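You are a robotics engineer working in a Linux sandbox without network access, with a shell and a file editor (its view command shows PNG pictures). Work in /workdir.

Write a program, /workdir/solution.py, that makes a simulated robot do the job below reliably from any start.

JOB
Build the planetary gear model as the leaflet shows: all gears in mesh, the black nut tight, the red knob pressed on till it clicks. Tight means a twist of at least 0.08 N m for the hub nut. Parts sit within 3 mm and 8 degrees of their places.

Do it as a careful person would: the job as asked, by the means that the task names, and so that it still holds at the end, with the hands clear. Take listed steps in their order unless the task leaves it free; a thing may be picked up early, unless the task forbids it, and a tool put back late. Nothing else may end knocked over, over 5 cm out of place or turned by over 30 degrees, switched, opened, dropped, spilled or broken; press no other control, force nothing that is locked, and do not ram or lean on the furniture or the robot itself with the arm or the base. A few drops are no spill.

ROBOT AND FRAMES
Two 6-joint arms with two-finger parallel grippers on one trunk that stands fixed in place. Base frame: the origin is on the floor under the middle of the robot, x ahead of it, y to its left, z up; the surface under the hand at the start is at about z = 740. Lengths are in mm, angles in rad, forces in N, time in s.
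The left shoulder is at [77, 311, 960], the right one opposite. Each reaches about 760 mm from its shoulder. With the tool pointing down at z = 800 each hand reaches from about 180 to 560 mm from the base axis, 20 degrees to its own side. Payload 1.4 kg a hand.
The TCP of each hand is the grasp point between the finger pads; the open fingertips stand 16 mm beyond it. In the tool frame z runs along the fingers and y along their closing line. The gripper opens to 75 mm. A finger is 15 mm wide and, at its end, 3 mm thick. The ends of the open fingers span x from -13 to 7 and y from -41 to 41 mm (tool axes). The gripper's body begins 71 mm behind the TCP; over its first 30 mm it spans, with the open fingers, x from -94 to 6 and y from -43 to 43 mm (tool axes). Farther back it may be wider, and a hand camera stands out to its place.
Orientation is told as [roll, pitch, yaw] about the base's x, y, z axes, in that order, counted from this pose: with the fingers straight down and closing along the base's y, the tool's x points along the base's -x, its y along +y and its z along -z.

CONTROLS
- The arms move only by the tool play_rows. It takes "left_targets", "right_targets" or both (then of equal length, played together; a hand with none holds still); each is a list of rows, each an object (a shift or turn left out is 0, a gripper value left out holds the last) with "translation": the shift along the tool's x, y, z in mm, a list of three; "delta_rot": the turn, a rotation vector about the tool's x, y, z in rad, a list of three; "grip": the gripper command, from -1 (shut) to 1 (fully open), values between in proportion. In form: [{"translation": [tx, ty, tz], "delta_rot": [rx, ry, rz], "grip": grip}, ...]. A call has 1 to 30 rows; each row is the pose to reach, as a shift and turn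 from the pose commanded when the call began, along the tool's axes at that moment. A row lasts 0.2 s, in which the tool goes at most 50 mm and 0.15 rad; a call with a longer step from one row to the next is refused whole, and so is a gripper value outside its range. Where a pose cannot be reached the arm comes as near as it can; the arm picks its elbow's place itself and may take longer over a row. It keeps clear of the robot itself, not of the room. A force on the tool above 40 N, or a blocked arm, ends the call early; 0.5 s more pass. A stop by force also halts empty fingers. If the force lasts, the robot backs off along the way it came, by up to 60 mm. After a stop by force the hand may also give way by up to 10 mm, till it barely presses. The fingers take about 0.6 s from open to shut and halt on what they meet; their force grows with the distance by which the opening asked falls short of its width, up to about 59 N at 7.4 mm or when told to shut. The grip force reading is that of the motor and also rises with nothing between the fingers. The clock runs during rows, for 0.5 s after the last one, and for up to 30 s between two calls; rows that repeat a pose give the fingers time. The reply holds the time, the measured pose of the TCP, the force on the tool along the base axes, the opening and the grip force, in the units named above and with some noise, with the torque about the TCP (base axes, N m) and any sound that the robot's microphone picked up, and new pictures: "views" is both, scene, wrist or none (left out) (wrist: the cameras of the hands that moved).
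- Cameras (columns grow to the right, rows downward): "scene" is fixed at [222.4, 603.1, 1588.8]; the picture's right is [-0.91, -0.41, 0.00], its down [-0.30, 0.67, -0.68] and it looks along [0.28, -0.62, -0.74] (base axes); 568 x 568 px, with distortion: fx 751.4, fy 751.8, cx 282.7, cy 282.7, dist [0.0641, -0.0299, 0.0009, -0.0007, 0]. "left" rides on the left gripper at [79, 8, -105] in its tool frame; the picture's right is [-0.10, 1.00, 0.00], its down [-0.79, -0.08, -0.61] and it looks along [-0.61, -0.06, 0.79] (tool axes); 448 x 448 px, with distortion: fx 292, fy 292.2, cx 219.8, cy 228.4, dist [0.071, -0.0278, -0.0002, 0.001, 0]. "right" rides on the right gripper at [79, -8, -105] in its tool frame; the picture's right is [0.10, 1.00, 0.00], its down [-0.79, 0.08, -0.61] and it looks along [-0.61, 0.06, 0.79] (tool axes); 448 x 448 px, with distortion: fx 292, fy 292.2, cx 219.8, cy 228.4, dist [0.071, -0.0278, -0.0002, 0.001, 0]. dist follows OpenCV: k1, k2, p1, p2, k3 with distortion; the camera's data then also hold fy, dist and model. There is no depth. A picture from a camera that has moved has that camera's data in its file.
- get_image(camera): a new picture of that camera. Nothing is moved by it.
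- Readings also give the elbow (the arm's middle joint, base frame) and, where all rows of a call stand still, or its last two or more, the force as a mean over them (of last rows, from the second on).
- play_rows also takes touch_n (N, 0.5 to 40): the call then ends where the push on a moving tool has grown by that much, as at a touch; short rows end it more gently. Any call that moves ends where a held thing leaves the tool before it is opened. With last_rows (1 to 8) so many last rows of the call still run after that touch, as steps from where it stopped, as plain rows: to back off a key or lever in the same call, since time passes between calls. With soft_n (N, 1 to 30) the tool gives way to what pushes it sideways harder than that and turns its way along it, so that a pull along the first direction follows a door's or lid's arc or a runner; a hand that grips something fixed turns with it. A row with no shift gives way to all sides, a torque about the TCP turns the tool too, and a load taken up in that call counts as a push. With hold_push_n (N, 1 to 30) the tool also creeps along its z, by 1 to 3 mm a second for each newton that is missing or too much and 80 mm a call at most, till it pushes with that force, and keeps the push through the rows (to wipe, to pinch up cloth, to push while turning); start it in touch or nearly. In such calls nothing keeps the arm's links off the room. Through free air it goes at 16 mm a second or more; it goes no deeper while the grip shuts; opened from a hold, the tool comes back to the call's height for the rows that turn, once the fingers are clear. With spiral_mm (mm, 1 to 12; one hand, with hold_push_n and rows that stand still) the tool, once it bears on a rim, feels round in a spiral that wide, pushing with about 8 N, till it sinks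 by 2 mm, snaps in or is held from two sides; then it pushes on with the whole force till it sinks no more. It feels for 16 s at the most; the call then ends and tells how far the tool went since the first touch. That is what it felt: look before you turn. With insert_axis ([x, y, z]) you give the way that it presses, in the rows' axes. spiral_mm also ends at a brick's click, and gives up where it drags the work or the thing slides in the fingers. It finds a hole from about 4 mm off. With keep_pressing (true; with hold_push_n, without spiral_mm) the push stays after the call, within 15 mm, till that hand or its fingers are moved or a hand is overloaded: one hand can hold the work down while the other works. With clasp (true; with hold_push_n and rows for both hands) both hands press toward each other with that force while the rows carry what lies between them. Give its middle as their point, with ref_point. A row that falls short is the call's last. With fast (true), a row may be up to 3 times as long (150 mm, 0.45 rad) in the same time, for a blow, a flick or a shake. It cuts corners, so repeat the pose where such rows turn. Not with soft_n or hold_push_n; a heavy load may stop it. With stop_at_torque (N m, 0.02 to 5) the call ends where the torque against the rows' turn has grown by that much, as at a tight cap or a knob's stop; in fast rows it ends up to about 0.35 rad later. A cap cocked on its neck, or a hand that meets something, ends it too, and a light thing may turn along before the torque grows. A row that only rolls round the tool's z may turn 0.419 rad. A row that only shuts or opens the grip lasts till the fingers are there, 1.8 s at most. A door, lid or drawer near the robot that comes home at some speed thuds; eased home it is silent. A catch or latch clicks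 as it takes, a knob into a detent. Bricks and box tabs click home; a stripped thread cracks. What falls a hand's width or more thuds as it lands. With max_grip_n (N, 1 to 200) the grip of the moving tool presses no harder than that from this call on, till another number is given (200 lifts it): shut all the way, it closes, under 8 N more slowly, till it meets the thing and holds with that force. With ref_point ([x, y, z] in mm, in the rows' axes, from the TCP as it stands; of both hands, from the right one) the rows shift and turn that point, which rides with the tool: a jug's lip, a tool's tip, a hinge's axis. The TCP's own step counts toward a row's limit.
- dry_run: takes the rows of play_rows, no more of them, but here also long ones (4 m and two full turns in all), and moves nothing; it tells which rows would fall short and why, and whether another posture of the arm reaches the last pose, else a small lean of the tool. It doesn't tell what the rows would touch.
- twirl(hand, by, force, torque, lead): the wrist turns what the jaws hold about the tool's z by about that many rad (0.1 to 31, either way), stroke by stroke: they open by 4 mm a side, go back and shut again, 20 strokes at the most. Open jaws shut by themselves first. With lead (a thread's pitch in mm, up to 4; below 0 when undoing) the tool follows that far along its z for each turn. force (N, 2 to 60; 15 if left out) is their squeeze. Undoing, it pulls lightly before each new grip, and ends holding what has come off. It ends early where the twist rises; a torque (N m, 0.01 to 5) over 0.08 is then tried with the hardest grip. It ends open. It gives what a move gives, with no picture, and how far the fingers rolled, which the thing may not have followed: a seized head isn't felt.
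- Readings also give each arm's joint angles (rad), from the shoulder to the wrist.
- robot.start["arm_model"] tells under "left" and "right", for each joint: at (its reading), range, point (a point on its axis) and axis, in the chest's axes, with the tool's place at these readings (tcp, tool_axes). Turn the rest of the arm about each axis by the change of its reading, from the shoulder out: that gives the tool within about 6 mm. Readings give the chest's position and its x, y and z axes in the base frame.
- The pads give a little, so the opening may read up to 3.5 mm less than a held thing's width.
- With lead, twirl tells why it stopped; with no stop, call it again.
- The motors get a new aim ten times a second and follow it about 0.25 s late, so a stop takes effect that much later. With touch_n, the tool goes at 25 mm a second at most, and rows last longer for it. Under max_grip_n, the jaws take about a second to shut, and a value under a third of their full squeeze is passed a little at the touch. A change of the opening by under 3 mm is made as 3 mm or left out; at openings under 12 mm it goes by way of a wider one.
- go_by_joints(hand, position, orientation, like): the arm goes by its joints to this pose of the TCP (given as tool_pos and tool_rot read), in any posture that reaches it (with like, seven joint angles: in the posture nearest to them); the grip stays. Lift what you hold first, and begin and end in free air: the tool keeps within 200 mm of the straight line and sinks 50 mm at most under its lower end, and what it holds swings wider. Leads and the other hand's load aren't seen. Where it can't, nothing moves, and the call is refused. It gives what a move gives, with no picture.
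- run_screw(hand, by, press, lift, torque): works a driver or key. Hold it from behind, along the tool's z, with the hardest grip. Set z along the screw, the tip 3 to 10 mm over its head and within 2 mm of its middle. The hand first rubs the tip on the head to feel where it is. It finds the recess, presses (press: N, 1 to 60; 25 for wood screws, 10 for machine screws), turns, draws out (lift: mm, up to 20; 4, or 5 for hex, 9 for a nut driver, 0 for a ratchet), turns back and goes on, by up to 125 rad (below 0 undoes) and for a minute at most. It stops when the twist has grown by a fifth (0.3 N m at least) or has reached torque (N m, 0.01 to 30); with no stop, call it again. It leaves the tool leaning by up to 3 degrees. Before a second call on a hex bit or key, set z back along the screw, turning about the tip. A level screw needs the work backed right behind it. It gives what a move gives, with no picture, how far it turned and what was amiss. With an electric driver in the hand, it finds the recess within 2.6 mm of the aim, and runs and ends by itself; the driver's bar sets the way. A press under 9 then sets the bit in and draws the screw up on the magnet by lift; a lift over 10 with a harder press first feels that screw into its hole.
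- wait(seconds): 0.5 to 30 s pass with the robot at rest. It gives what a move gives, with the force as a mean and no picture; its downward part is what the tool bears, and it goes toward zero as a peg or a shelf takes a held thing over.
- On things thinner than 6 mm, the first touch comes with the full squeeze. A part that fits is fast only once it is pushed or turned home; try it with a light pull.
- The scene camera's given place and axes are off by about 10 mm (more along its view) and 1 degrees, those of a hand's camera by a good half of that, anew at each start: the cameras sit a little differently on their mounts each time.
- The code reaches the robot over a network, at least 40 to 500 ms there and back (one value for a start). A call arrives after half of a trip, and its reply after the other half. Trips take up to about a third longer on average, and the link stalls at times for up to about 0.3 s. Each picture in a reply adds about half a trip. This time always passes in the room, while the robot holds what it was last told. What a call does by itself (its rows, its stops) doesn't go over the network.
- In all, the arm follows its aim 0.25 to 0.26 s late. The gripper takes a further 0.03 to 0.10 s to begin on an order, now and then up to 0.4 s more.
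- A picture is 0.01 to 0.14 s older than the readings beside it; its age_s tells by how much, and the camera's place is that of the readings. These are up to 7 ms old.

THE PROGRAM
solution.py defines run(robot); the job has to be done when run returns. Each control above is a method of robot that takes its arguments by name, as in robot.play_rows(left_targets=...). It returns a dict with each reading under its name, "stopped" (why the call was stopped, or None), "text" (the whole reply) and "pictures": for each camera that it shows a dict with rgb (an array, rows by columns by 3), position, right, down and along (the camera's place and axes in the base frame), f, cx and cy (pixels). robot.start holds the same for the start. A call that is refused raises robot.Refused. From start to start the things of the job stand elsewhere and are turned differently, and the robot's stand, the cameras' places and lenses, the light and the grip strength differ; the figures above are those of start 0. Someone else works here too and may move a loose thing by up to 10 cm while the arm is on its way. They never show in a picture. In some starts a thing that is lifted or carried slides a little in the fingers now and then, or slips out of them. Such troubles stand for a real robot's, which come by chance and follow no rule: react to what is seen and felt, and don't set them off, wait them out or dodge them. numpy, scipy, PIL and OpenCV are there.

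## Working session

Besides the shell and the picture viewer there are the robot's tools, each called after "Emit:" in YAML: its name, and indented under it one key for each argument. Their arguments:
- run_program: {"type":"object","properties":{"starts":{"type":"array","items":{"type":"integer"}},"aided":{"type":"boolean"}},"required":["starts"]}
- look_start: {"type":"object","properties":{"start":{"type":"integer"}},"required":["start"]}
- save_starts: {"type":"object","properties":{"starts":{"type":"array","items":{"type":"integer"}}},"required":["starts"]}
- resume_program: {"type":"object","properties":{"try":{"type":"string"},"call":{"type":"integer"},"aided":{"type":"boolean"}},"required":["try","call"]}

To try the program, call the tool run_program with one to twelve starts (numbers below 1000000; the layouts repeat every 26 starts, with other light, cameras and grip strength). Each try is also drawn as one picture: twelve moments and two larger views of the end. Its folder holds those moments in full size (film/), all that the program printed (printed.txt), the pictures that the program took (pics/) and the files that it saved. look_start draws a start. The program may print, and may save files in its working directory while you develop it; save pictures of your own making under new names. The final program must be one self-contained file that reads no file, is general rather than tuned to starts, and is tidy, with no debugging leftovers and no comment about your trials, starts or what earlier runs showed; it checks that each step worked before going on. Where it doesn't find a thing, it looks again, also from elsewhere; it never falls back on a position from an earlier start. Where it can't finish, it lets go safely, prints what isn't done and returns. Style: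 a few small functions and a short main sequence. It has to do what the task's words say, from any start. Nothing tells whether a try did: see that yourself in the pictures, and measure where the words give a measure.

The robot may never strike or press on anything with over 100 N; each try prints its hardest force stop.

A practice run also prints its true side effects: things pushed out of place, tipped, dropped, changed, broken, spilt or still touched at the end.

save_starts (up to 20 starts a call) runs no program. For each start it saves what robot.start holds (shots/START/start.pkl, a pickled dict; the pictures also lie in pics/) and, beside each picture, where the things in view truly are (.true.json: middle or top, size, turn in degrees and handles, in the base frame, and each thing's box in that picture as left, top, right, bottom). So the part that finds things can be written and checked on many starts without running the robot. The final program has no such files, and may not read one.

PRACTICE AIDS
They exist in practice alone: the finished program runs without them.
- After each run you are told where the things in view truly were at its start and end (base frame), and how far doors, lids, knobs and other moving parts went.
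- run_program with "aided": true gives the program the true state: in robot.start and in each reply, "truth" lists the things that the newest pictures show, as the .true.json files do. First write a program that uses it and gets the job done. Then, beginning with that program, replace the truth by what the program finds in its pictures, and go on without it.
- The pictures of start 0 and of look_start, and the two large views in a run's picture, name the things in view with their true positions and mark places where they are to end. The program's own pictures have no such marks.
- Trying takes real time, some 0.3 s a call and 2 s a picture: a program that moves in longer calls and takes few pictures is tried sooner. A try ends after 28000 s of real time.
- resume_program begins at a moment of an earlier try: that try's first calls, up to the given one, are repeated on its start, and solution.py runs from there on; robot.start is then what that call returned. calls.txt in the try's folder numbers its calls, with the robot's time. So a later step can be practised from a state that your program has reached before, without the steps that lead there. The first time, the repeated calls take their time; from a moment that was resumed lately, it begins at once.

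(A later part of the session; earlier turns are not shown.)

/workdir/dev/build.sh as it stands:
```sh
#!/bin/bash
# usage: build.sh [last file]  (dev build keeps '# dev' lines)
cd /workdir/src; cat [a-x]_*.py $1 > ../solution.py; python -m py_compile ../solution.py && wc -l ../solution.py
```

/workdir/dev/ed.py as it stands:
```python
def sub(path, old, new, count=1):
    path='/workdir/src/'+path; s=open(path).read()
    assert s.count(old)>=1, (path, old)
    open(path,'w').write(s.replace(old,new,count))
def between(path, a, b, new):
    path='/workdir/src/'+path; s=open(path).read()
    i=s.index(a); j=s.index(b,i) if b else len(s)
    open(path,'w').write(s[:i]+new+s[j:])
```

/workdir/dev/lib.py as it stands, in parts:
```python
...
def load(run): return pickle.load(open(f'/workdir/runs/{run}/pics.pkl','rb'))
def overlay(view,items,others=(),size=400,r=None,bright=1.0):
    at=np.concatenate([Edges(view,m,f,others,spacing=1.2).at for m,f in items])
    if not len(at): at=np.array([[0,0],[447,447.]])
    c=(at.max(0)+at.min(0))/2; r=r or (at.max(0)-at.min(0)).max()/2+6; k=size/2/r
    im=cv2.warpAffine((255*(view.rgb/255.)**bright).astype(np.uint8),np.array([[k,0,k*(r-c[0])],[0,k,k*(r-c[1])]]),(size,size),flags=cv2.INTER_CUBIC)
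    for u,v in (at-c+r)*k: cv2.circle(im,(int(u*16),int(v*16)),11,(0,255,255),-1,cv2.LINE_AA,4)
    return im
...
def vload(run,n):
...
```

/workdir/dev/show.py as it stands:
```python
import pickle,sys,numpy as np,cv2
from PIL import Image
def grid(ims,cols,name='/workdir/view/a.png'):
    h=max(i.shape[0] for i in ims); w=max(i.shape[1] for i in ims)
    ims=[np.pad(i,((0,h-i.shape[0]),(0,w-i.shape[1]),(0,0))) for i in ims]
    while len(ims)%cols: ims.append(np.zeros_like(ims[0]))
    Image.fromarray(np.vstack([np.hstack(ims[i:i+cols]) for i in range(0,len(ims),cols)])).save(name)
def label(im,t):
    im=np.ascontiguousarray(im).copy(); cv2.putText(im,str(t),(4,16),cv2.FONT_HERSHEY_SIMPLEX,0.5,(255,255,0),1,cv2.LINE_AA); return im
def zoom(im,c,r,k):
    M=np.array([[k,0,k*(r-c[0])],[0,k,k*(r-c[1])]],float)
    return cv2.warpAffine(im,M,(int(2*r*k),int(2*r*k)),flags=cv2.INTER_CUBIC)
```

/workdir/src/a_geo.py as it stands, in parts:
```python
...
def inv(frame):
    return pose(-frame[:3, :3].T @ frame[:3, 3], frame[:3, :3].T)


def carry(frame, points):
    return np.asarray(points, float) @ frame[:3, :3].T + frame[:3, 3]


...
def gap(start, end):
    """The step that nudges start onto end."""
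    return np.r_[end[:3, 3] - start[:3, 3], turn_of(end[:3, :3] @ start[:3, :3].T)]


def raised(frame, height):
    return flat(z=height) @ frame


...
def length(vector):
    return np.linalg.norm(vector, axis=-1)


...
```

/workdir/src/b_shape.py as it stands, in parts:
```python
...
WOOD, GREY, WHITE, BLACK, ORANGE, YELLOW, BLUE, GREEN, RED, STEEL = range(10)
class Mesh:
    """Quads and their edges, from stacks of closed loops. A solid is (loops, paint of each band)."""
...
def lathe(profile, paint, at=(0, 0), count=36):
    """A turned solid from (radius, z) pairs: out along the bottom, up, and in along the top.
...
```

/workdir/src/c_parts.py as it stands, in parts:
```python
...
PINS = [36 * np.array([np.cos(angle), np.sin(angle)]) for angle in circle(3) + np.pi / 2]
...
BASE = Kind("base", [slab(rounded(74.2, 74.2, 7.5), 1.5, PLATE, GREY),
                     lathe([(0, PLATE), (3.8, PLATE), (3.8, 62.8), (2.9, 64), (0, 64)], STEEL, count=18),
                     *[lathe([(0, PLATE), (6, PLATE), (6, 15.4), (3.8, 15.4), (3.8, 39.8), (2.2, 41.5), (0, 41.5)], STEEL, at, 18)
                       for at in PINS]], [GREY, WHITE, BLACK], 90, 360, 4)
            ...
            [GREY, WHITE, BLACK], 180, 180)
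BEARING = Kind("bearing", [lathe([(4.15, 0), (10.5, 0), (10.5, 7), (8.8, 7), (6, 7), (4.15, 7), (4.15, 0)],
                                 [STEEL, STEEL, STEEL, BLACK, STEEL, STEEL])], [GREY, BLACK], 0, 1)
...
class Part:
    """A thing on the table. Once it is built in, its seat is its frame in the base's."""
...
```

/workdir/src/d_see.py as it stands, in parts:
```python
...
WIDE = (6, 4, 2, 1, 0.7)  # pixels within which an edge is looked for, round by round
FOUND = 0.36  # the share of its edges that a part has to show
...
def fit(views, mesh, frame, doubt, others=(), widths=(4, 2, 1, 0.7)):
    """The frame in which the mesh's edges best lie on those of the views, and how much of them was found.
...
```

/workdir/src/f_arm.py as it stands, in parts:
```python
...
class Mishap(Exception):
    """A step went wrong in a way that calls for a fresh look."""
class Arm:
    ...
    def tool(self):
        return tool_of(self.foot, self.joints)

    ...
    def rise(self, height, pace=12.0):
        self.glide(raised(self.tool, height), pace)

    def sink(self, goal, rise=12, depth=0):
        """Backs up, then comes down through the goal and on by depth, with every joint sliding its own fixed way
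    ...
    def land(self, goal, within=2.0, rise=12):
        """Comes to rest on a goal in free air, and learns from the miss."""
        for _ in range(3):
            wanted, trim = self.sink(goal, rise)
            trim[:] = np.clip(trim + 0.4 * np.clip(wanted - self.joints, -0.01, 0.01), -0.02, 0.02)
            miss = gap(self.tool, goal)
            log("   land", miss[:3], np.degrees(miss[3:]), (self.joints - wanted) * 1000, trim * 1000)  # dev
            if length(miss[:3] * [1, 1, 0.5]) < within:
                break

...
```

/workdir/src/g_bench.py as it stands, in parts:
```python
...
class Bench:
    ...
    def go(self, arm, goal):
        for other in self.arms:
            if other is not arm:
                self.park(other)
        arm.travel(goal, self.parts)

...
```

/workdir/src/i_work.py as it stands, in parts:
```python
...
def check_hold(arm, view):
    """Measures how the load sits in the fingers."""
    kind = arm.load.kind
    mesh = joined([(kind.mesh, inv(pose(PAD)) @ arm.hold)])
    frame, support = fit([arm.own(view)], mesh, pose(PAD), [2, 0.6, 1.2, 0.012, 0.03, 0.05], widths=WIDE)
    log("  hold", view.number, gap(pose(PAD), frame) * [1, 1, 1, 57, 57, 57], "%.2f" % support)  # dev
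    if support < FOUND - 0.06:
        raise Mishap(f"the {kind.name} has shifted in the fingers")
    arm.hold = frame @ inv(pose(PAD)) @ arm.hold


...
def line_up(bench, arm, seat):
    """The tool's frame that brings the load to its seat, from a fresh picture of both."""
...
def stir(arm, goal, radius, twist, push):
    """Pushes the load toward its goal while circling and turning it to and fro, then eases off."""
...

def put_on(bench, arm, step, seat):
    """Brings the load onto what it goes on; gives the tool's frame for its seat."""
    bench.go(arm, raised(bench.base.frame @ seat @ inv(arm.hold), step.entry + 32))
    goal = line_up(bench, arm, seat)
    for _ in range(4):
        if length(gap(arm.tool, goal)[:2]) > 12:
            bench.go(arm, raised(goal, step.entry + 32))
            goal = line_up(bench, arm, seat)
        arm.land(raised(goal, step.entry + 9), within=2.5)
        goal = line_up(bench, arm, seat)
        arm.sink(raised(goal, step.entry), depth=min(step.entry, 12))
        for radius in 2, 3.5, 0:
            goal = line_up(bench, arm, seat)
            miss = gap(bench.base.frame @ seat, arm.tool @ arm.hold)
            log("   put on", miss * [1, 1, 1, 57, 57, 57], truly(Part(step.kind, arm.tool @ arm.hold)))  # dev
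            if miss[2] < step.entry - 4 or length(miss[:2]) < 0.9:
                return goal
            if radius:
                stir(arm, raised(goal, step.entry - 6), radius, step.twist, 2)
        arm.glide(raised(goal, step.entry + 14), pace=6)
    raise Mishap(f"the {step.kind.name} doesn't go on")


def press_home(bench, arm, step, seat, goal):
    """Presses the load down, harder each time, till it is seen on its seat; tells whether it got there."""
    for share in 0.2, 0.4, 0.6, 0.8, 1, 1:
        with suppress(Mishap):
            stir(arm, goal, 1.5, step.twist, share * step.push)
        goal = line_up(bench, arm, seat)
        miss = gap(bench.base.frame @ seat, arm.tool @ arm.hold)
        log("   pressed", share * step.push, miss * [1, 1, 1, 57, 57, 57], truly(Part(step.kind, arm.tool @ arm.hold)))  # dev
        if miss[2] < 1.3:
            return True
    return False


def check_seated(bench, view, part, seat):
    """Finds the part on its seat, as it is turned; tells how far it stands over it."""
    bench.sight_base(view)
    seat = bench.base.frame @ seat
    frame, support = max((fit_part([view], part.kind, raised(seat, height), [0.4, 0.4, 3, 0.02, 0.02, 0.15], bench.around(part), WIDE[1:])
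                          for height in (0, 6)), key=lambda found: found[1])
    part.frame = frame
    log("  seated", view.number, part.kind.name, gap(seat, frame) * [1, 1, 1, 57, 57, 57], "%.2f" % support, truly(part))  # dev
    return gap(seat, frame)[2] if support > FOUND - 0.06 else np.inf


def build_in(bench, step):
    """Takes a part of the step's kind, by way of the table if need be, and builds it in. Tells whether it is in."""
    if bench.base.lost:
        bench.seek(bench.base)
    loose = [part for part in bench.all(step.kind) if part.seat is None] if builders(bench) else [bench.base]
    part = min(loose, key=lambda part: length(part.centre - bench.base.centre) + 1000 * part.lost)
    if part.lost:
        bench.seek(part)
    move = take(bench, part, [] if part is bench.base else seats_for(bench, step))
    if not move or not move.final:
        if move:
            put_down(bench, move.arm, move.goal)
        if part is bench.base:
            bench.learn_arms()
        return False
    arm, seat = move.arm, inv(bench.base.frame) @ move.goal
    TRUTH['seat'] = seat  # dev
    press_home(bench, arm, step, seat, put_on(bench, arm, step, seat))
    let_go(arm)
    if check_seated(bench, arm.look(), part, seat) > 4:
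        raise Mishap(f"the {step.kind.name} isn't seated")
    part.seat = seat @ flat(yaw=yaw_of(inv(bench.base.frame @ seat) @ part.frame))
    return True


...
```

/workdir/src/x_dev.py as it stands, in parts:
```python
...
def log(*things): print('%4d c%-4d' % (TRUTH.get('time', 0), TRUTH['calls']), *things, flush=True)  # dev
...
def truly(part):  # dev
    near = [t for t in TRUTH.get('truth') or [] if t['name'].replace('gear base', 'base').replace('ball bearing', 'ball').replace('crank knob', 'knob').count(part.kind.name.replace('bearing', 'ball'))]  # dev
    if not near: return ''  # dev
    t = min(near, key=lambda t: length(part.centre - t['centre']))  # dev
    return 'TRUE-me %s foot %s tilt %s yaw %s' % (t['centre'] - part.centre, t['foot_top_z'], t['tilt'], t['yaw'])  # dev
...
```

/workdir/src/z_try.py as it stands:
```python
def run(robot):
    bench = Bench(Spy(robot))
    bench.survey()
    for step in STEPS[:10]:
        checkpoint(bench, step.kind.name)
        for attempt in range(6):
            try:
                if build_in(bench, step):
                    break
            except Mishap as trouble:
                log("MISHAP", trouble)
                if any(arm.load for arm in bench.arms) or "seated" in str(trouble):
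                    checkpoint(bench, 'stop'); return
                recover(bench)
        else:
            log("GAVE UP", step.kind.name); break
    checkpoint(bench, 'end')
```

```bash
cd /workdir && cat > /tmp/v.py <<'EOF'
import sys; sys.path.insert(0,'dev')
from lib import *
ims=[]
for run,n in [('016_start4',39),('016_start4',41),('016_start3',30),('016_start3',33),('016_start15',30),('016_start15',33)]:
    v=vload(run,n)
    ims.append(label(overlay(v,[v.load.placed],r=45,size=330),run+' %d'%n))
    ims.append(label(cv2.resize(v.rgb,(330,330)),n))
grid(ims,4)
EOF
python /tmp/v.py; grep -v "sight \|spot \|    bearing \|rack \|notice \|land \|hold \| base " runs/016_start3/printed.txt | cut -c1-170 | sed -n 22,42p
```

```text
 238 c120     pressed 6.0 [-0.3  0.8 17.4 -0.1 -0.7 -0.8] TRUE-me [ 3.5  8.4 -1.8] foot [770.0, 778.0] tilt 1 yaw -126.0
 245 c122     pressed 12.0 [-1.   1.   2.3  0.6  1.  -1.3] TRUE-me [ 3.3  8.1 -2. ] foot [755.0, 762.0] tilt 0 yaw -127.0
 251 c124     pressed 18.0 [-1.1  1.2  2.2  1.2  1.  -0.7] TRUE-me [ 3.5  7.6 -1.7] foot [755.0, 762.0] tilt 0 yaw -126.0
 257 c126     pressed 24.0 [-1.   1.1  2.   0.4  0.6 -0.7] TRUE-me [ 3.7  7.5 -1.3] foot [755.0, 762.0] tilt 0 yaw -125.0
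 264 c128     pressed 30 [-1.2  1.2  2.4  0.5  0.7 -0.7] TRUE-me [ 3.4  7.7 -1.7] foot [755.0, 762.0] tilt 0 yaw -125.0
 270 c130     pressed 30 [-1.3  1.4  2.8  0.6  0.7 -1. ] TRUE-me [ 3.5  7.4 -2. ] foot [755.0, 762.0] tilt 0 yaw -125.0
 274 c133    seated 51 bearing [-0.5  0.1  0.6 -0.4 -0.1 -1.5] 0.53 TRUE-me [ 3.6  8.5 -0.4] foot [755.0, 762.0] tilt 0 yaw -125.0
 274 c133  checkpoint bearing
 274 c133  plan bearing left final cost 1.38 tilt 0.02 rolls [-0.1, 0.1]
 279 c137    noticed 52 keeper [565.3 225.5 743.5] [-0.4 -0.5 -0.7] TRUE-me [-14.3  15.5   0.5] foot [740.0, 749.0] tilt 0 yaw 87.0
 279 c137    noticed 52 bearing [461.9 247.6 754.6] [-0.5 -0.4 -0.4] TRUE-me [-1.9 12.4  0.4] foot [752.0, 759.0] tilt 0 yaw -90.0
 279 c137  plan bearing left final cost 1.31 tilt 0.02 rolls [-0.1, 0.1]
 282 c140    noticed 53 bearing [462.9 248.  755. ] [1.1 0.5 0.4] TRUE-me [-2.9 12.   0. ] foot [752.0, 759.0] tilt 0 yaw -90.0
 295 c144     sink [-2.   1.  -4.1] [0.3 0.3 0.1]
 298 c145     sink [-1.4  0.7 -3.9] [0.  0.1 0.2]
 301 c146     sink [-0.7  0.1 -2.9] [0.3 0.  0.2]
 302 c147     shut 20.7 21
 319 c156     put on [-0.5  0.2 25.6 -0.1 -0.1  0. ] TRUE-me [ 2.1  9.6 -1.4] foot [779.0, 786.0] tilt 1 yaw -109.0
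 325 c158     pressed 6.0 [-0.3  0.4 17.5 -0.1 -0.  -0.4] TRUE-me [ 2.4  9.5 -1.1] foot [771.0, 778.0] tilt 1 yaw -109.0
 331 c160     pressed 12.0 [-0.5  0.7  1.4  0.5  0.8 -0.9] TRUE-me [ 2.4  9.3 -1.3] foot [755.0, 762.0] tilt 0 yaw -110.0
 338 c162     pressed 18.0 [-0.8  0.8  1.3  0.5  0.8 -0.3] TRUE-me [ 3.   9.  -0.7] foot [755.0, 762.0] tilt 0 yaw -110.0
```

View /workdir/view/a.png

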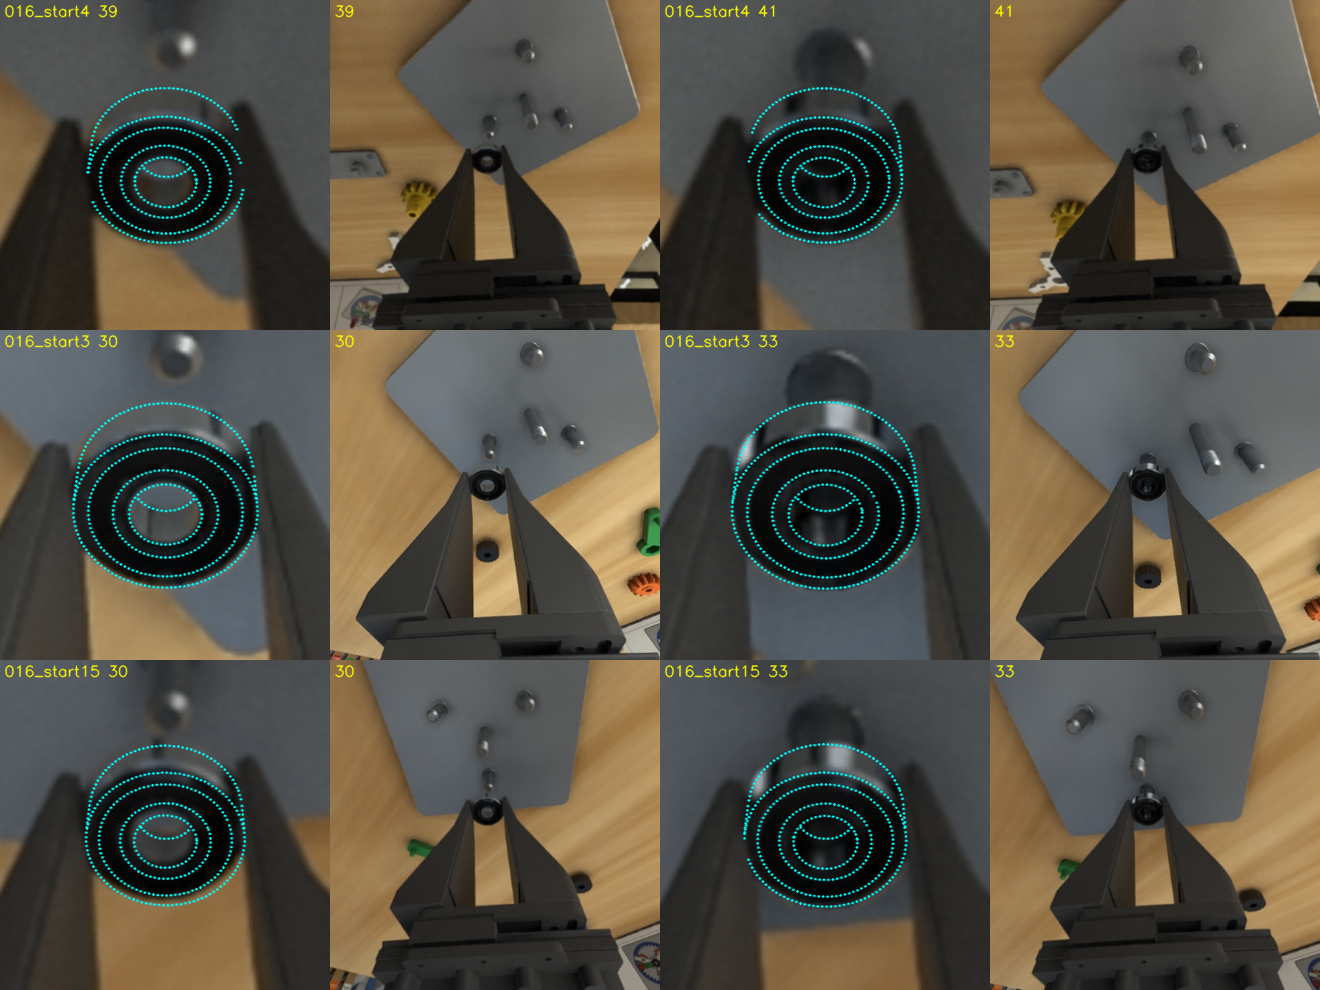

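```bash
cd /workdir && cat > /tmp/v.py <<'EOF'
import sys; sys.path.insert(0,'dev')
from lib import *
def bearing(k,h=7):
    return Mesh(lathe([(4.15*k, 0), (10.5*k, 0), (10.5*k, h), (8.8*k, h), (6*k, h), (4.15*k, h), (4.15*k, 0)],[STEEL, STEEL, STEEL, BLACK, STEEL, STEEL]))
sets=[('016_start3',n) for n in (33,34,46,48,57,58,70)]+[('016_start15',n) for n in (33,34,38)]+[('016_start4',41),('014_start3',32),('014_start3',33)]
for k in 1,1.015,1.03:
  out=[]
  for run,n in sets:
    v=vload(run,n)
    if not v.load: continue
    base=v.parts[0]; f=v.load.frame; mesh=bearing(k)
    bf,s=fit([v],BASE.mesh,base.frame,[6,6,4,.012,.012,.03],[(mesh,f)],(8,)+WIDE)
    for _ in range(3): f,sup=fit([v],mesh,f,[2,2,2,.012,.012,.05],[(BASE.mesh,bf)],WIDE)
    loc=carry(inv(bf),f[:3,3]); pin=min(PINS,key=lambda p:length(p-loc[:2])); d=v.tool[:3,:3].T@bf[:3,:3]@np.r_[loc[:2]-pin,0]
    out.append('%.1f/%.1f/%.1f(%.2f)'%(d[0],d[1],loc[2]-15.4,sup))
  print(k,*out)
EOF
python /tmp/v.py
```

```text
1 1.3/-0.3/24.7(0.42) 1.1/-0.1/24.3(0.41) 1.5/-0.2/2.4(0.44) 1.9/-0.1/2.5(0.46) 0.8/0.2/17.6(0.46) 0.7/0.2/1.3(0.47) 1.3/-0.4/25.4(0.46) 1.3/0.4/24.2(0.37) 1.3/0.4/24.1(0.36) 1.1/0.3/24.2(0.35) 0.7/-0.4/25.4(0.27) 1.5/0.2/15.8(0.47) 1.6/0.1/15.0(0.46)
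1.015 0.6/-0.4/23.6(0.42) 0.4/-0.2/23.2(0.40) 0.7/-0.3/1.2(0.43) 1.1/-0.2/1.4(0.46) 0.1/0.1/16.4(0.45) 0.0/0.1/0.1(0.46) 0.5/-0.5/24.3(0.46) 0.3/0.2/22.8(0.36) 0.3/0.3/22.7(0.36) 0.2/0.2/22.9(0.34) -0.2/-0.5/24.2(0.27) 0.7/0.2/14.6(0.47) 0.8/0.1/13.7(0.46)
1.03 -0.2/-0.4/22.3(0.41) -0.4/-0.3/22.0(0.39) -0.0/-0.4/-0.0(0.43) 0.3/-0.3/0.2(0.46) -0.7/-0.0/15.3(0.45) -1.3/-0.1/-1.7(0.45) -0.3/-0.6/23.2(0.45) -0.7/0.1/21.3(0.36) -0.7/0.1/21.1(0.36) -0.9/0.1/21.2(0.34) -1.0/-0.6/23.0(0.27) -0.1/0.2/13.1(0.46) -0.0/0.2/12.2(0.45)
```

```bash
cd /workdir && python - <<'EOF'
import sys; sys.path.insert(0,'dev')
from ed import *
sub('c_parts.py','[(4.15, 0), (10.5, 0), (10.5, 7), (8.8, 7), (6, 7), (4.15, 7), (4.15, 0)]','[(4.24, 0), (10.73, 0), (10.73, 7), (9, 7), (6.13, 7), (4.24, 7), (4.24, 0)]')
sub('f_arm.py','''            trim[:] = np.clip(trim + 0.4 * np.clip(wanted - self.joints, -0.01, 0.01), -0.02, 0.02)
            miss = gap(self.tool, goal)
''','''            miss = gap(self.tool, goal)
            if length(miss[:3]) < 7:
                trim[:] = np.clip(trim + 0.4 * (wanted - self.joints), -0.02, 0.02)
''')
sub('i_work.py','support < FOUND - 0.06:\n        raise','support < 0.2:\n        raise')
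between('i_work.py','def put_on(','def check_seated','''def put_on(bench, arm, step, seat):
    """Lines the load up over its seat, and lowers it onto what it goes on."""
    goal = bench.base.frame @ seat @ inv(arm.hold)
    for _ in range(3):
        bench.go(arm, raised(goal, step.entry + 32))
        goal = line_up(bench, arm, seat)
        if length(gap(arm.tool, goal)[:2]) < 12:
            arm.land(raised(goal, step.entry + 9), within=2.5)
            goal = line_up(bench, arm, seat)
            if length(gap(arm.tool, goal)[:2]) < 6:
                return arm.sink(raised(goal, step.entry), depth=min(step.entry, 12))
    raise Mishap("the base doesn't stay put")


def press_home(bench, arm, step, seat):
    """Works the load down, harder each time, till it goes no farther; tells how far it then stands over its seat."""
    height = np.inf
    for share in 0.1, 0.25, 0.45, 0.7, 1, 1, None:
        goal = line_up(bench, arm, seat)
        last, miss = height, gap(goal, arm.tool)
        height = miss[2]
        log("   press", share, gap(bench.base.frame @ seat, arm.tool @ arm.hold) * [1, 1, 1, 57, 57, 57], truly(Part(step.kind, arm.tool @ arm.hold)))  # dev
        if length(miss[:2]) > 9:
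            return np.inf
        if not share or height < 3 and last - height < 0.8:
            return height
        with suppress(Mishap):
            stir(arm, goal, 4 if height > step.entry - 4 else 1.5, step.twist, share * step.push)


def insert(bench, arm, step, seat):
    for _ in range(3):
        put_on(bench, arm, step, seat)
        height = press_home(bench, arm, step, seat)
        if height < 3 or step.kind is BEARING and height < step.entry - 4:
            return
        arm.rise(max(step.entry + 15 - min(height, step.entry), 0), pace=6)
    raise Mishap(f"the {step.kind.name} doesn't go on")


''')
sub('i_work.py','    press_home(bench, arm, step, seat, put_on(bench, arm, step, seat))\n','    insert(bench, arm, step, seat)\n')
EOF
dev/build.sh z_try.py
```

```text
1363 ../solution.py
```

Emit:
run_program:
  starts: [3,4,15]
  aided: true

```text
start 3: the program ran to its end; ended at 896 s after 444 calls; force stops 0; side effects: none; picture: runs/017_start3/film.png
truly, at the start (base frame, mm): gear base middle [327.0, 45.0, 772.0], turned 162.0 degrees; ball bearing middle [466.0, 299.0, 752.0], turned -85.0 degrees; planet gear middle [563.0, 365.0, 748.0], turned -8.0 degrees; ball bearing middle [460.0, 260.0, 755.0], turned -90.0 degrees; planet gear middle [632.0, 412.0, 748.0], turned 4.0 degrees; ball bearing middle [460.0, 208.0, 755.0], turned -90.0 degrees; planet gear middle [621.0, -34.0, 748.0], turned 80.0 degrees; sun gear middle [623.0, 125.0, 758.0], turned -141.0 degrees; ring gear middle [613.0, -176.0, 747.0], turned 17.0 degrees; three-armed keeper middle [551.0, 241.0, 744.0], turned 87.0 degrees; crank arm middle [534.0, 27.0, 750.0], turned 146.0 degrees; hub nut middle [400.0, -107.0, 747.0], turned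 124.0 degrees; crank knob middle [370.0, -220.0, 749.0], turned -80.0 degrees
truly, at the end (base frame, mm): gear base middle [327.0, 44.0, 772.0], turned 162.0 degrees; planet gear middle [362.0, 51.0, 763.0], turned -127.0 degrees; planet gear middle [304.0, 71.0, 763.0], turned -67.0 degrees; planet gear middle [316.0, 10.0, 763.0], turned 152.0 degrees; sun gear middle [326.0, 44.0, 773.0], turned 176.0 degrees; ring gear middle [325.0, 46.0, 761.0], turned 122.0 degrees; three-armed keeper middle [318.0, 53.0, 775.0], turned 42.0 degrees; crank arm middle [337.0, 22.0, 790.0], turned -64.0 degrees; hub nut middle [400.0, -107.0, 747.0], turned 124.0 degrees
18 c407     land [-0.7  0.4 -2.8] [ 0.3  0.4 -0.3] [ 0.3 -9.3  7.3 -6.3 -0.8  4.8] [ 1.9  0.5 -6.   3.2  0.7 -1. ]
 821 c408     sink [-0.4  1.  -2. ] [-0.  -0.1  0.2]
 822 c409     shut 4.8 6
 835 c415    hold 128 [-0.3 -0.1  0.3 -0.4 -0.6 -0.1] 0.63
 839 c416     put [ 0.5 -0.  -0.4  0.  -0.   0. ]
 842 c418  plan crank left final cost 0.84 tilt 0.00 rolls [0.0, -0.3]
 847 c421    notice crank ['0.79'] ['0.68']
 847 c421    noticed 129 crank [368.5 460.2 750.8] [-1.   0.2  0.8] TRUE-me [-6.5  9.8 -0.8] foot [740.0, 760.0] tilt 0 yaw 31.0
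 847 c421  plan crank left final cost 0.72 tilt 0.01 rolls [0.0, -0.3]
 849 c424    notice crank ['0.79'] ['0.61']
 849 c424    noticed 130 crank [370.1 459.3 750.8] [ 1.6 -0.9  0. ] TRUE-me [-8.1 10.7 -0.8] foot [740.0, 760.0] tilt 0 yaw 31.0
 853 c425     land [-0.1  0.1  1.4] [-0.  -0.2  0.3] [-2.   6.5 -3.6  0.7  2.3 -3.6] [ 2.7 -2.1 -4.5  2.9 -0.2  0.4]
 856 c426     sink [ 0.3  0.1 -0. ] [ 0.1 -0.   0. ]
 857 c427     shut 21.8 26
 865 c431    hold 131 [ 0.1 -0.1  0.3  0.1  2.5 -0.8] 0.56
 865 c431    base 131 [-0.2 -0.4  0.6  0.   0.1 -0.2] 0.65
 868 c432     land [-0.1 -0.3  0.2] [-0.  -0.1  0.1] [ 0.8  1.3 -0.9  1.2 -1.3 -3.3] [ 2.3 -2.7 -4.1  2.4  0.3  1.7]
 868 c433    hold 132 [ 0.   0.  -0.1  0.1 -0.   0.1] 0.56
 868 c433    base 132 [ 1.  -0.6  0.  -0.3 -0.1  0.1] 0.65
 872 c435    hold 133 [ 0.1 -0.   0.1  0.2  1.1  0.2] 0.49
 872 c435    base 133 [-0.1  0.  -0.2  0.1 -0.   0. ] 0.63
 872 c435     press 0.1 [-0.9  0.9  0.8  1.1  0.9 -0. ] TRUE-me [ 2.7  9.  -0.9] foot [780.0, 802.0] tilt 1 yaw -61.0
 879 c437    hold 134 [ 0.1  0.1 -0.1 -0.1  0.2 -0. ] 0.50
 879 c437    base 134 [ 0.4  0.1  0.1  0.  -0.   0.1] 0.64
 879 c437     press 0.25 [-1.   0.7  3.3  0.2 -0.2 -0.4] TRUE-me [ 1.8  9.  -1. ] foot [783.0, 804.0] tilt 1 yaw -62.0
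 885 c439    hold 135 [-0.  -0.  -0.1  0.1  0.1  0. ] 0.51
 885 c439    base 135 [ 0.2 -0.1 -0.2  0.   0.  -0. ] 0.64
 885 c439     press 0.45 [-0.9  0.6  1.8 -0.1  0.  -0.3] TRUE-me [ 1.5  9.1 -1.4] foot [782.0, 803.0] tilt 1 yaw -62.0
 891 c441    hold 136 [-0.  -0.   0.1  0.1  0.  -0. ] 0.49
 891 c441    base 136 [-0.2 -0.   0.3  0.  -0.   0. ] 0.64
 891 c441     press 0.7 [-1.   0.6  1.   0.2 -0.1 -0.2] TRUE-me [ 2.8  9.1 -0.9] foot [781.0, 802.0] tilt 1 yaw -61.0
 895 c444    base 137 [-0.9 -0.5 -0.6 -0.   0.1 -0.1] 0.65
 895 c444    seated 137 crank [-0.6  0.2  0.6  4.2  1.9 -2.4] 0.56 TRUE-me [ 2.7 10.1  0.1] foot [776.0, 804.0] tilt 6 yaw -64.0
 895 c444  checkpoint end

start 4: the program ran to its end; ended at 286 s after 127 calls; force stops 0; side effects: pg bearing0 is still touched; picture: runs/017_start4/film.png
truly, at the start (base frame, mm): gear base middle [562.0, -8.0, 772.0], turned 146.0 degrees; ball bearing middle [460.0, 262.0, 755.0], turned -90.0 degrees; planet gear middle [357.0, 170.0, 748.0], turned -108.0 degrees; ball bearing middle [460.0, 210.0, 755.0], turned -90.0 degrees; planet gear middle [331.0, 267.0, 748.0], turned -103.0 degrees; ball bearing middle [460.0, 158.0, 755.0], turned -90.0 degrees; planet gear middle [407.0, 11.0, 748.0], turned -66.0 degrees; sun gear middle [507.0, 316.0, 758.0], turned -112.0 degrees; ring gear middle [448.0, -363.0, 747.0], turned -157.0 degrees; three-armed keeper middle [638.0, 257.0, 744.0], turned 90.0 degrees; crank arm middle [331.0, -108.0, 750.0], turned 126.0 degrees; hub nut middle [573.0, -232.0, 747.0], turned -178.0 degrees; crank knob middle [531.0, -187.0, 749.0], turned 102.0 degrees
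truly, at the end (base frame, mm): gear base middle [389.0, 439.0, 772.0], turned -148.0 degrees; ball bearing middle [408.0, 408.0, 759.0], turned -88.0 degrees; planet gear middle [357.0, 170.0, 748.0], turned -108.0 degrees; ball bearing middle [460.0, 210.0, 755.0], turned -90.0 degrees; planet gear middle [331.0, 267.0, 748.0], turned -103.0 degrees; ball bearing middle [460.0, 158.0, 755.0], turned -90.0 degrees; planet gear middle [407.0, 11.0, 748.0], turned -66.0 degrees; sun gear middle [507.0, 316.0, 758.0], turned -112.0 degrees; ring gear middle [448.0, -363.0, 747.0], turned -157.0 degrees; three-armed keeper middle [638.0, 257.0, 744.0], turned 90.0 degrees; crank arm middle [331.0, -108.0, 750.0], turned 126.0 degrees; hub nut middle [573.0, -232.0, 747.0], turned -178.0 degrees; crank knob middle [531.0, -187.0, 749.0], turned 102.0 degrees
5 c104  plan bearing left final cost 1.34 tilt 0.03 rolls [0.1, -0.2]
 229 c107    notice sun ['0.51'] ['0.50']
 229 c107    noticed 38 sun [509.4 313.5 758.2] [ 0.3 -0.2 -0.8] TRUE-me [-2.4  2.5 -0.2] foot [740.0, 777.0] tilt 0 yaw -112.0
 229 c107  rack [460.9 207.5 741.3] [ 1.9  0.5 90.4] 0.46
 229 c107    bearing [461.9 155.3 752.3] 2.0 0.52 TRUE-me [-2.   2.7 -0.8] foot [752.0, 759.0] tilt 0 yaw -90.0
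 229 c107    bearing [461.4 208.  753. ] 2.0 0.51 TRUE-me [-1.5  2.1 -1.5] foot [752.0, 759.0] tilt 0 yaw -90.0
 229 c107    bearing [513.9 291.  741.2] 2.0 0.46 TRUE-me [-54.  -29.   10.3] foot [752.0, 759.0] tilt 0 yaw -90.0
 229 c107    bearing [461.2 259.9 753.7] 2.0 0.37 TRUE-me [-1.4  2.1 -2.2] foot [752.0, 759.0] tilt 0 yaw -90.0
 229 c107    noticed 38 bearing [461.4 259.9 757.2] [-0.7 -0.3  0.5] TRUE-me [-1.4  2.1 -2.2] foot [752.0, 759.0] tilt 0 yaw -90.0
 233 c108     land [-0.2  0.7  0.2] [ 0.2 -0.  -0.1] [-0.2  1.4 -2.   0.5 -3.   1.1] [ 1.3  3.5 -3.8  2.9  0.9 -0.6]
 236 c109     sink [0.4 0.8 0.3] [ 0.1 -0.   0.3]
 238 c110     shut 20.2 21
 246 c115    hold 39 [-0.6 -0.7  0.4  0.1  0.7  0. ] 0.35
 246 c115    base 39 [ 0.8  0.  -0.5 -0.2  0.1 -0.2] 0.57
 251 c116     land [0.6 0.1 1.4] [ 0.3 -0.3  0.3] [ 1.5  5.6 -2.3  2.6 -4.6 -7.4] [ 0.7  1.2 -2.8  1.9  2.8  2.4]
 251 c117    hold 40 [-0.4 -0.1  0.5  0.1  0.2 -0.2] 0.36
 251 c117    base 40 [ 0.   0.1 -0.2  0.   0.1  0.1] 0.57
 255 c119    hold 41 [-0.1 -0.1  0.2  0.1 -0.1 -0. ] 0.27
 255 c119    base 41 [-0.6 -0.   0.5  0.1  0.6 -0.1] 0.56
 255 c119     press 0.1 [-0.1 -0.2 24.5 -0.2 -0.8  0.1] TRUE-me [-0.9  2.2  0.1] foot [779.0, 787.0] tilt 3 yaw -88.0
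 263 c121    hold 42 [-0.   0.1  0.   0.1 -0.1  0. ] 0.26
 263 c121    base 42 [-0.   0.5 -0.6  0.  -0.   0.1] 0.56
 263 c121     press 0.25 [ 0.2  0.5 20.5  0.4  0.1 -0.8] TRUE-me [-1.3  0.9  0.7] foot [775.0, 783.0] tilt 2 yaw -89.0
 270 c123    hold 43 [-0.   0.  -0.1  0.1 -0.2  0.2] 0.27
 270 c123    base 43 [-0.  -0.3  0.   0.   0.  -0.1] 0.54
 270 c123     press 0.45 [ 0.4  0.4  9.6 -0.4 -0.1 -0.5] TRUE-me [-1.4  1.3  0.5] foot [764.0, 772.0] tilt 2 yaw -88.0
 277 c125    hold 44 [-0.2 -0.1  0.   0.1  0.8 -0.2] 0.23
 277 c125    base 44 [-1.1 -0.2  0.8  0.1  0.3  0. ] 0.55
 277 c125     press 0.7 [ 0.5  0.2  0.2  0.2  0.4 -0.4] TRUE-me [-0.5  1.8  0.3] foot [755.0, 762.0] tilt 0 yaw -88.0
 284 c127    hold 45 [-0.  -0.3 -0.2 -0.1  0.3  0.3] 0.20
 284 c127  MISHAP the bearing has shifted in the fingers
 284 c127  checkpoint stop

start 15: the program ran to its end; ended at 469 s after 266 calls; force stops 0; side effects: none; picture: runs/017_start15/film.png
truly, at the start (base frame, mm): gear base middle [330.0, 13.0, 772.0], turned -133.0 degrees; ball bearing middle [460.0, 312.0, 755.0], turned -90.0 degrees; planet gear middle [349.0, 341.0, 748.0], turned -35.0 degrees; ball bearing middle [460.0, 260.0, 755.0], turned -90.0 degrees; planet gear middle [768.0, 349.0, 748.0], turned 148.0 degrees; ball bearing middle [460.0, 208.0, 755.0], turned -90.0 degrees; planet gear middle [303.0, 184.0, 748.0], turned -161.0 degrees; sun gear middle [625.0, 376.0, 758.0], turned -161.0 degrees; ring gear middle [646.0, -175.0, 747.0], turned -1.0 degrees; three-armed keeper middle [581.0, 221.0, 744.0], turned 99.0 degrees; crank arm middle [381.0, -135.0, 750.0], turned -169.0 degrees; hub nut middle [551.0, -49.0, 747.0], turned 133.0 degrees; crank knob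 middle [525.0, -224.0, 749.0], turned -174.0 degrees
truly, at the end (base frame, mm): gear base middle [334.0, 22.0, 772.0], turned -91.0 degrees; ball bearing middle [373.0, 459.0, 743.0], turned -60.0 degrees; planet gear middle [349.0, 341.0, 748.0], turned -35.0 degrees; ball bearing middle [316.0, 53.0, 759.0], turned -137.0 degrees; planet gear middle [768.0, 349.0, 748.0], turned 148.0 degrees; ball bearing middle [369.0, 21.0, 759.0], turned -123.0 degrees; planet gear middle [303.0, 184.0, 748.0], turned -161.0 degrees; sun gear middle [625.0, 376.0, 758.0], turned -161.0 degrees; ring gear middle [646.0, -175.0, 747.0], turned -1.0 degrees; three-armed keeper middle [581.0, 221.0, 744.0], turned 99.0 degrees; crank arm middle [381.0, -135.0, 750.0], turned -169.0 degrees; hub nut middle [551.0, -49.0, 747.0], turned 133.0 degrees; crank knob middle [525.0, -224.0, 749.0], turned -174.0 degrees
UE-me [ 4.4 -1.4  2.1] foot [740.0, 747.0] tilt 0 yaw -61.0
 409 c228     land [-0.2 -0.4 -0.1] [ 0.1  0.1 -0.2] [ 2.3 -0.5  0.  -1.1 -2.5  1.8] [ 0.  -2.3 -3.   1.1 -1.4  2.9]
 412 c229     sink [0.4 0.7 0.1] [-0.1 -0.2 -0.1]
 413 c230     shut 20.9 21
 416 c233    hold 75 [ 0.3 -0.4 -0.2 -0.1  0.8  0.2] 0.39
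 420 c234     put [ 0.7  1.1  2.1 -0.  -0.  -0. ]
 423 c236  plan bearing left [390. 420. 740.] cost 0.13 tilt 0.00 rolls [-0.2, -0.1]
 425 c239    notice bearing ['0.67', '0.26'] ['0.47', '0.27']
 425 c239    noticed 76 bearing [367.8 459.7 741.1] [-1.5  0.9 -2.4] TRUE-me [ 5.2 -0.7  1.9] foot [740.0, 747.0] tilt 0 yaw -60.0
 425 c239  plan bearing left [390. 420. 740.] cost 0.14 tilt 0.00 rolls [-0.2, -0.1]
 428 c242    notice bearing ['0.65', '0.23'] ['0.41', '0.19']
 428 c242    noticed 77 bearing [370.2 459.4 740.8] [ 2.4 -0.3 -0.3] TRUE-me [ 2.8 -0.4  2.2] foot [740.0, 747.0] tilt 0 yaw -60.0
 431 c243     land [-0.9 -0.1 -0.2] [-0.1 -0.   0.1] [-1.3  1.9 -4.5  2.3  1.   0.4] [ 0.6 -3.1 -1.2  0.2 -1.8  2.7]
 434 c244     sink [ 0.9  0.4 -0.5] [0.1 0.  0. ]
 435 c245     shut 20.9 21
 439 c248    hold 78 [ 0.8 -0.4 -0.3 -0.1  0.7  0. ] 0.36
 442 c249     put [ 1.4  0.8  2.7  0.  -0.   0. ]
 445 c251  plan bearing left [370. 460. 740.] cost 0.12 tilt 0.00 rolls [-0.1, -0.2]
 448 c254    notice planet ['0.66'] ['0.54']
 448 c254    noticed 79 planet [343.7 341.8 746.1] [-1.5 -0.2 -0.2] TRUE-me [ 5.3 -0.8  1.9] foot [740.0, 755.0] tilt 0 yaw -35.0
 448 c254    notice bearing ['0.68', '0.26', '0.05'] ['0.50', '0.25']
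 448 c254    noticed 79 bearing [386.4 420.1 741.7] [-2.1  0.9 -1.8] TRUE-me [ 5.6 -1.1  1.3] foot [740.0, 747.0] tilt 0 yaw -60.0
 448 c254  plan bearing left [370. 460. 740.] cost 0.12 tilt 0.00 rolls [-0.1, -0.2]
 451 c257    notice planet ['0.66'] ['0.54']
 451 c257    noticed 80 planet [345.3 341.8 746.5] [ 1.6 -0.1  0.4] TRUE-me [ 3.7 -0.8  1.5] foot [740.0, 755.0] tilt 0 yaw -35.0
 451 c257    notice bearing ['0.68', '0.25', '0.09'] ['0.42', '0.20']
 451 c257    noticed 80 bearing [388.5 419.7 741.5] [ 2.1 -0.3 -0.1] TRUE-me [ 3.5 -0.7  1.5] foot [740.0, 747.0] tilt 0 yaw -60.0
 454 c258     land [ 0.5  0.4 -0.5] [-0.  -0.1  0.1] [-1.1 -1.5  0.7  2.4  0.9 -0.4] [ 1.  -2.5 -1.5 -0.7 -2.1  2.9]
 457 c259     sink [ 0.3 -0.   0.2] [-0.  -0.  -0.1]
 458 c260     shut 20.9 21
 462 c263    hold 81 [ 0.6 -0.4  0.  -0.1  0.9 -0.1] 0.39
 465 c264     put [ 1.8  0.6  1.9  0.  -0.  -0. ]
 468 c266  GAVE UP bearing
 468 c266  checkpoint end
```

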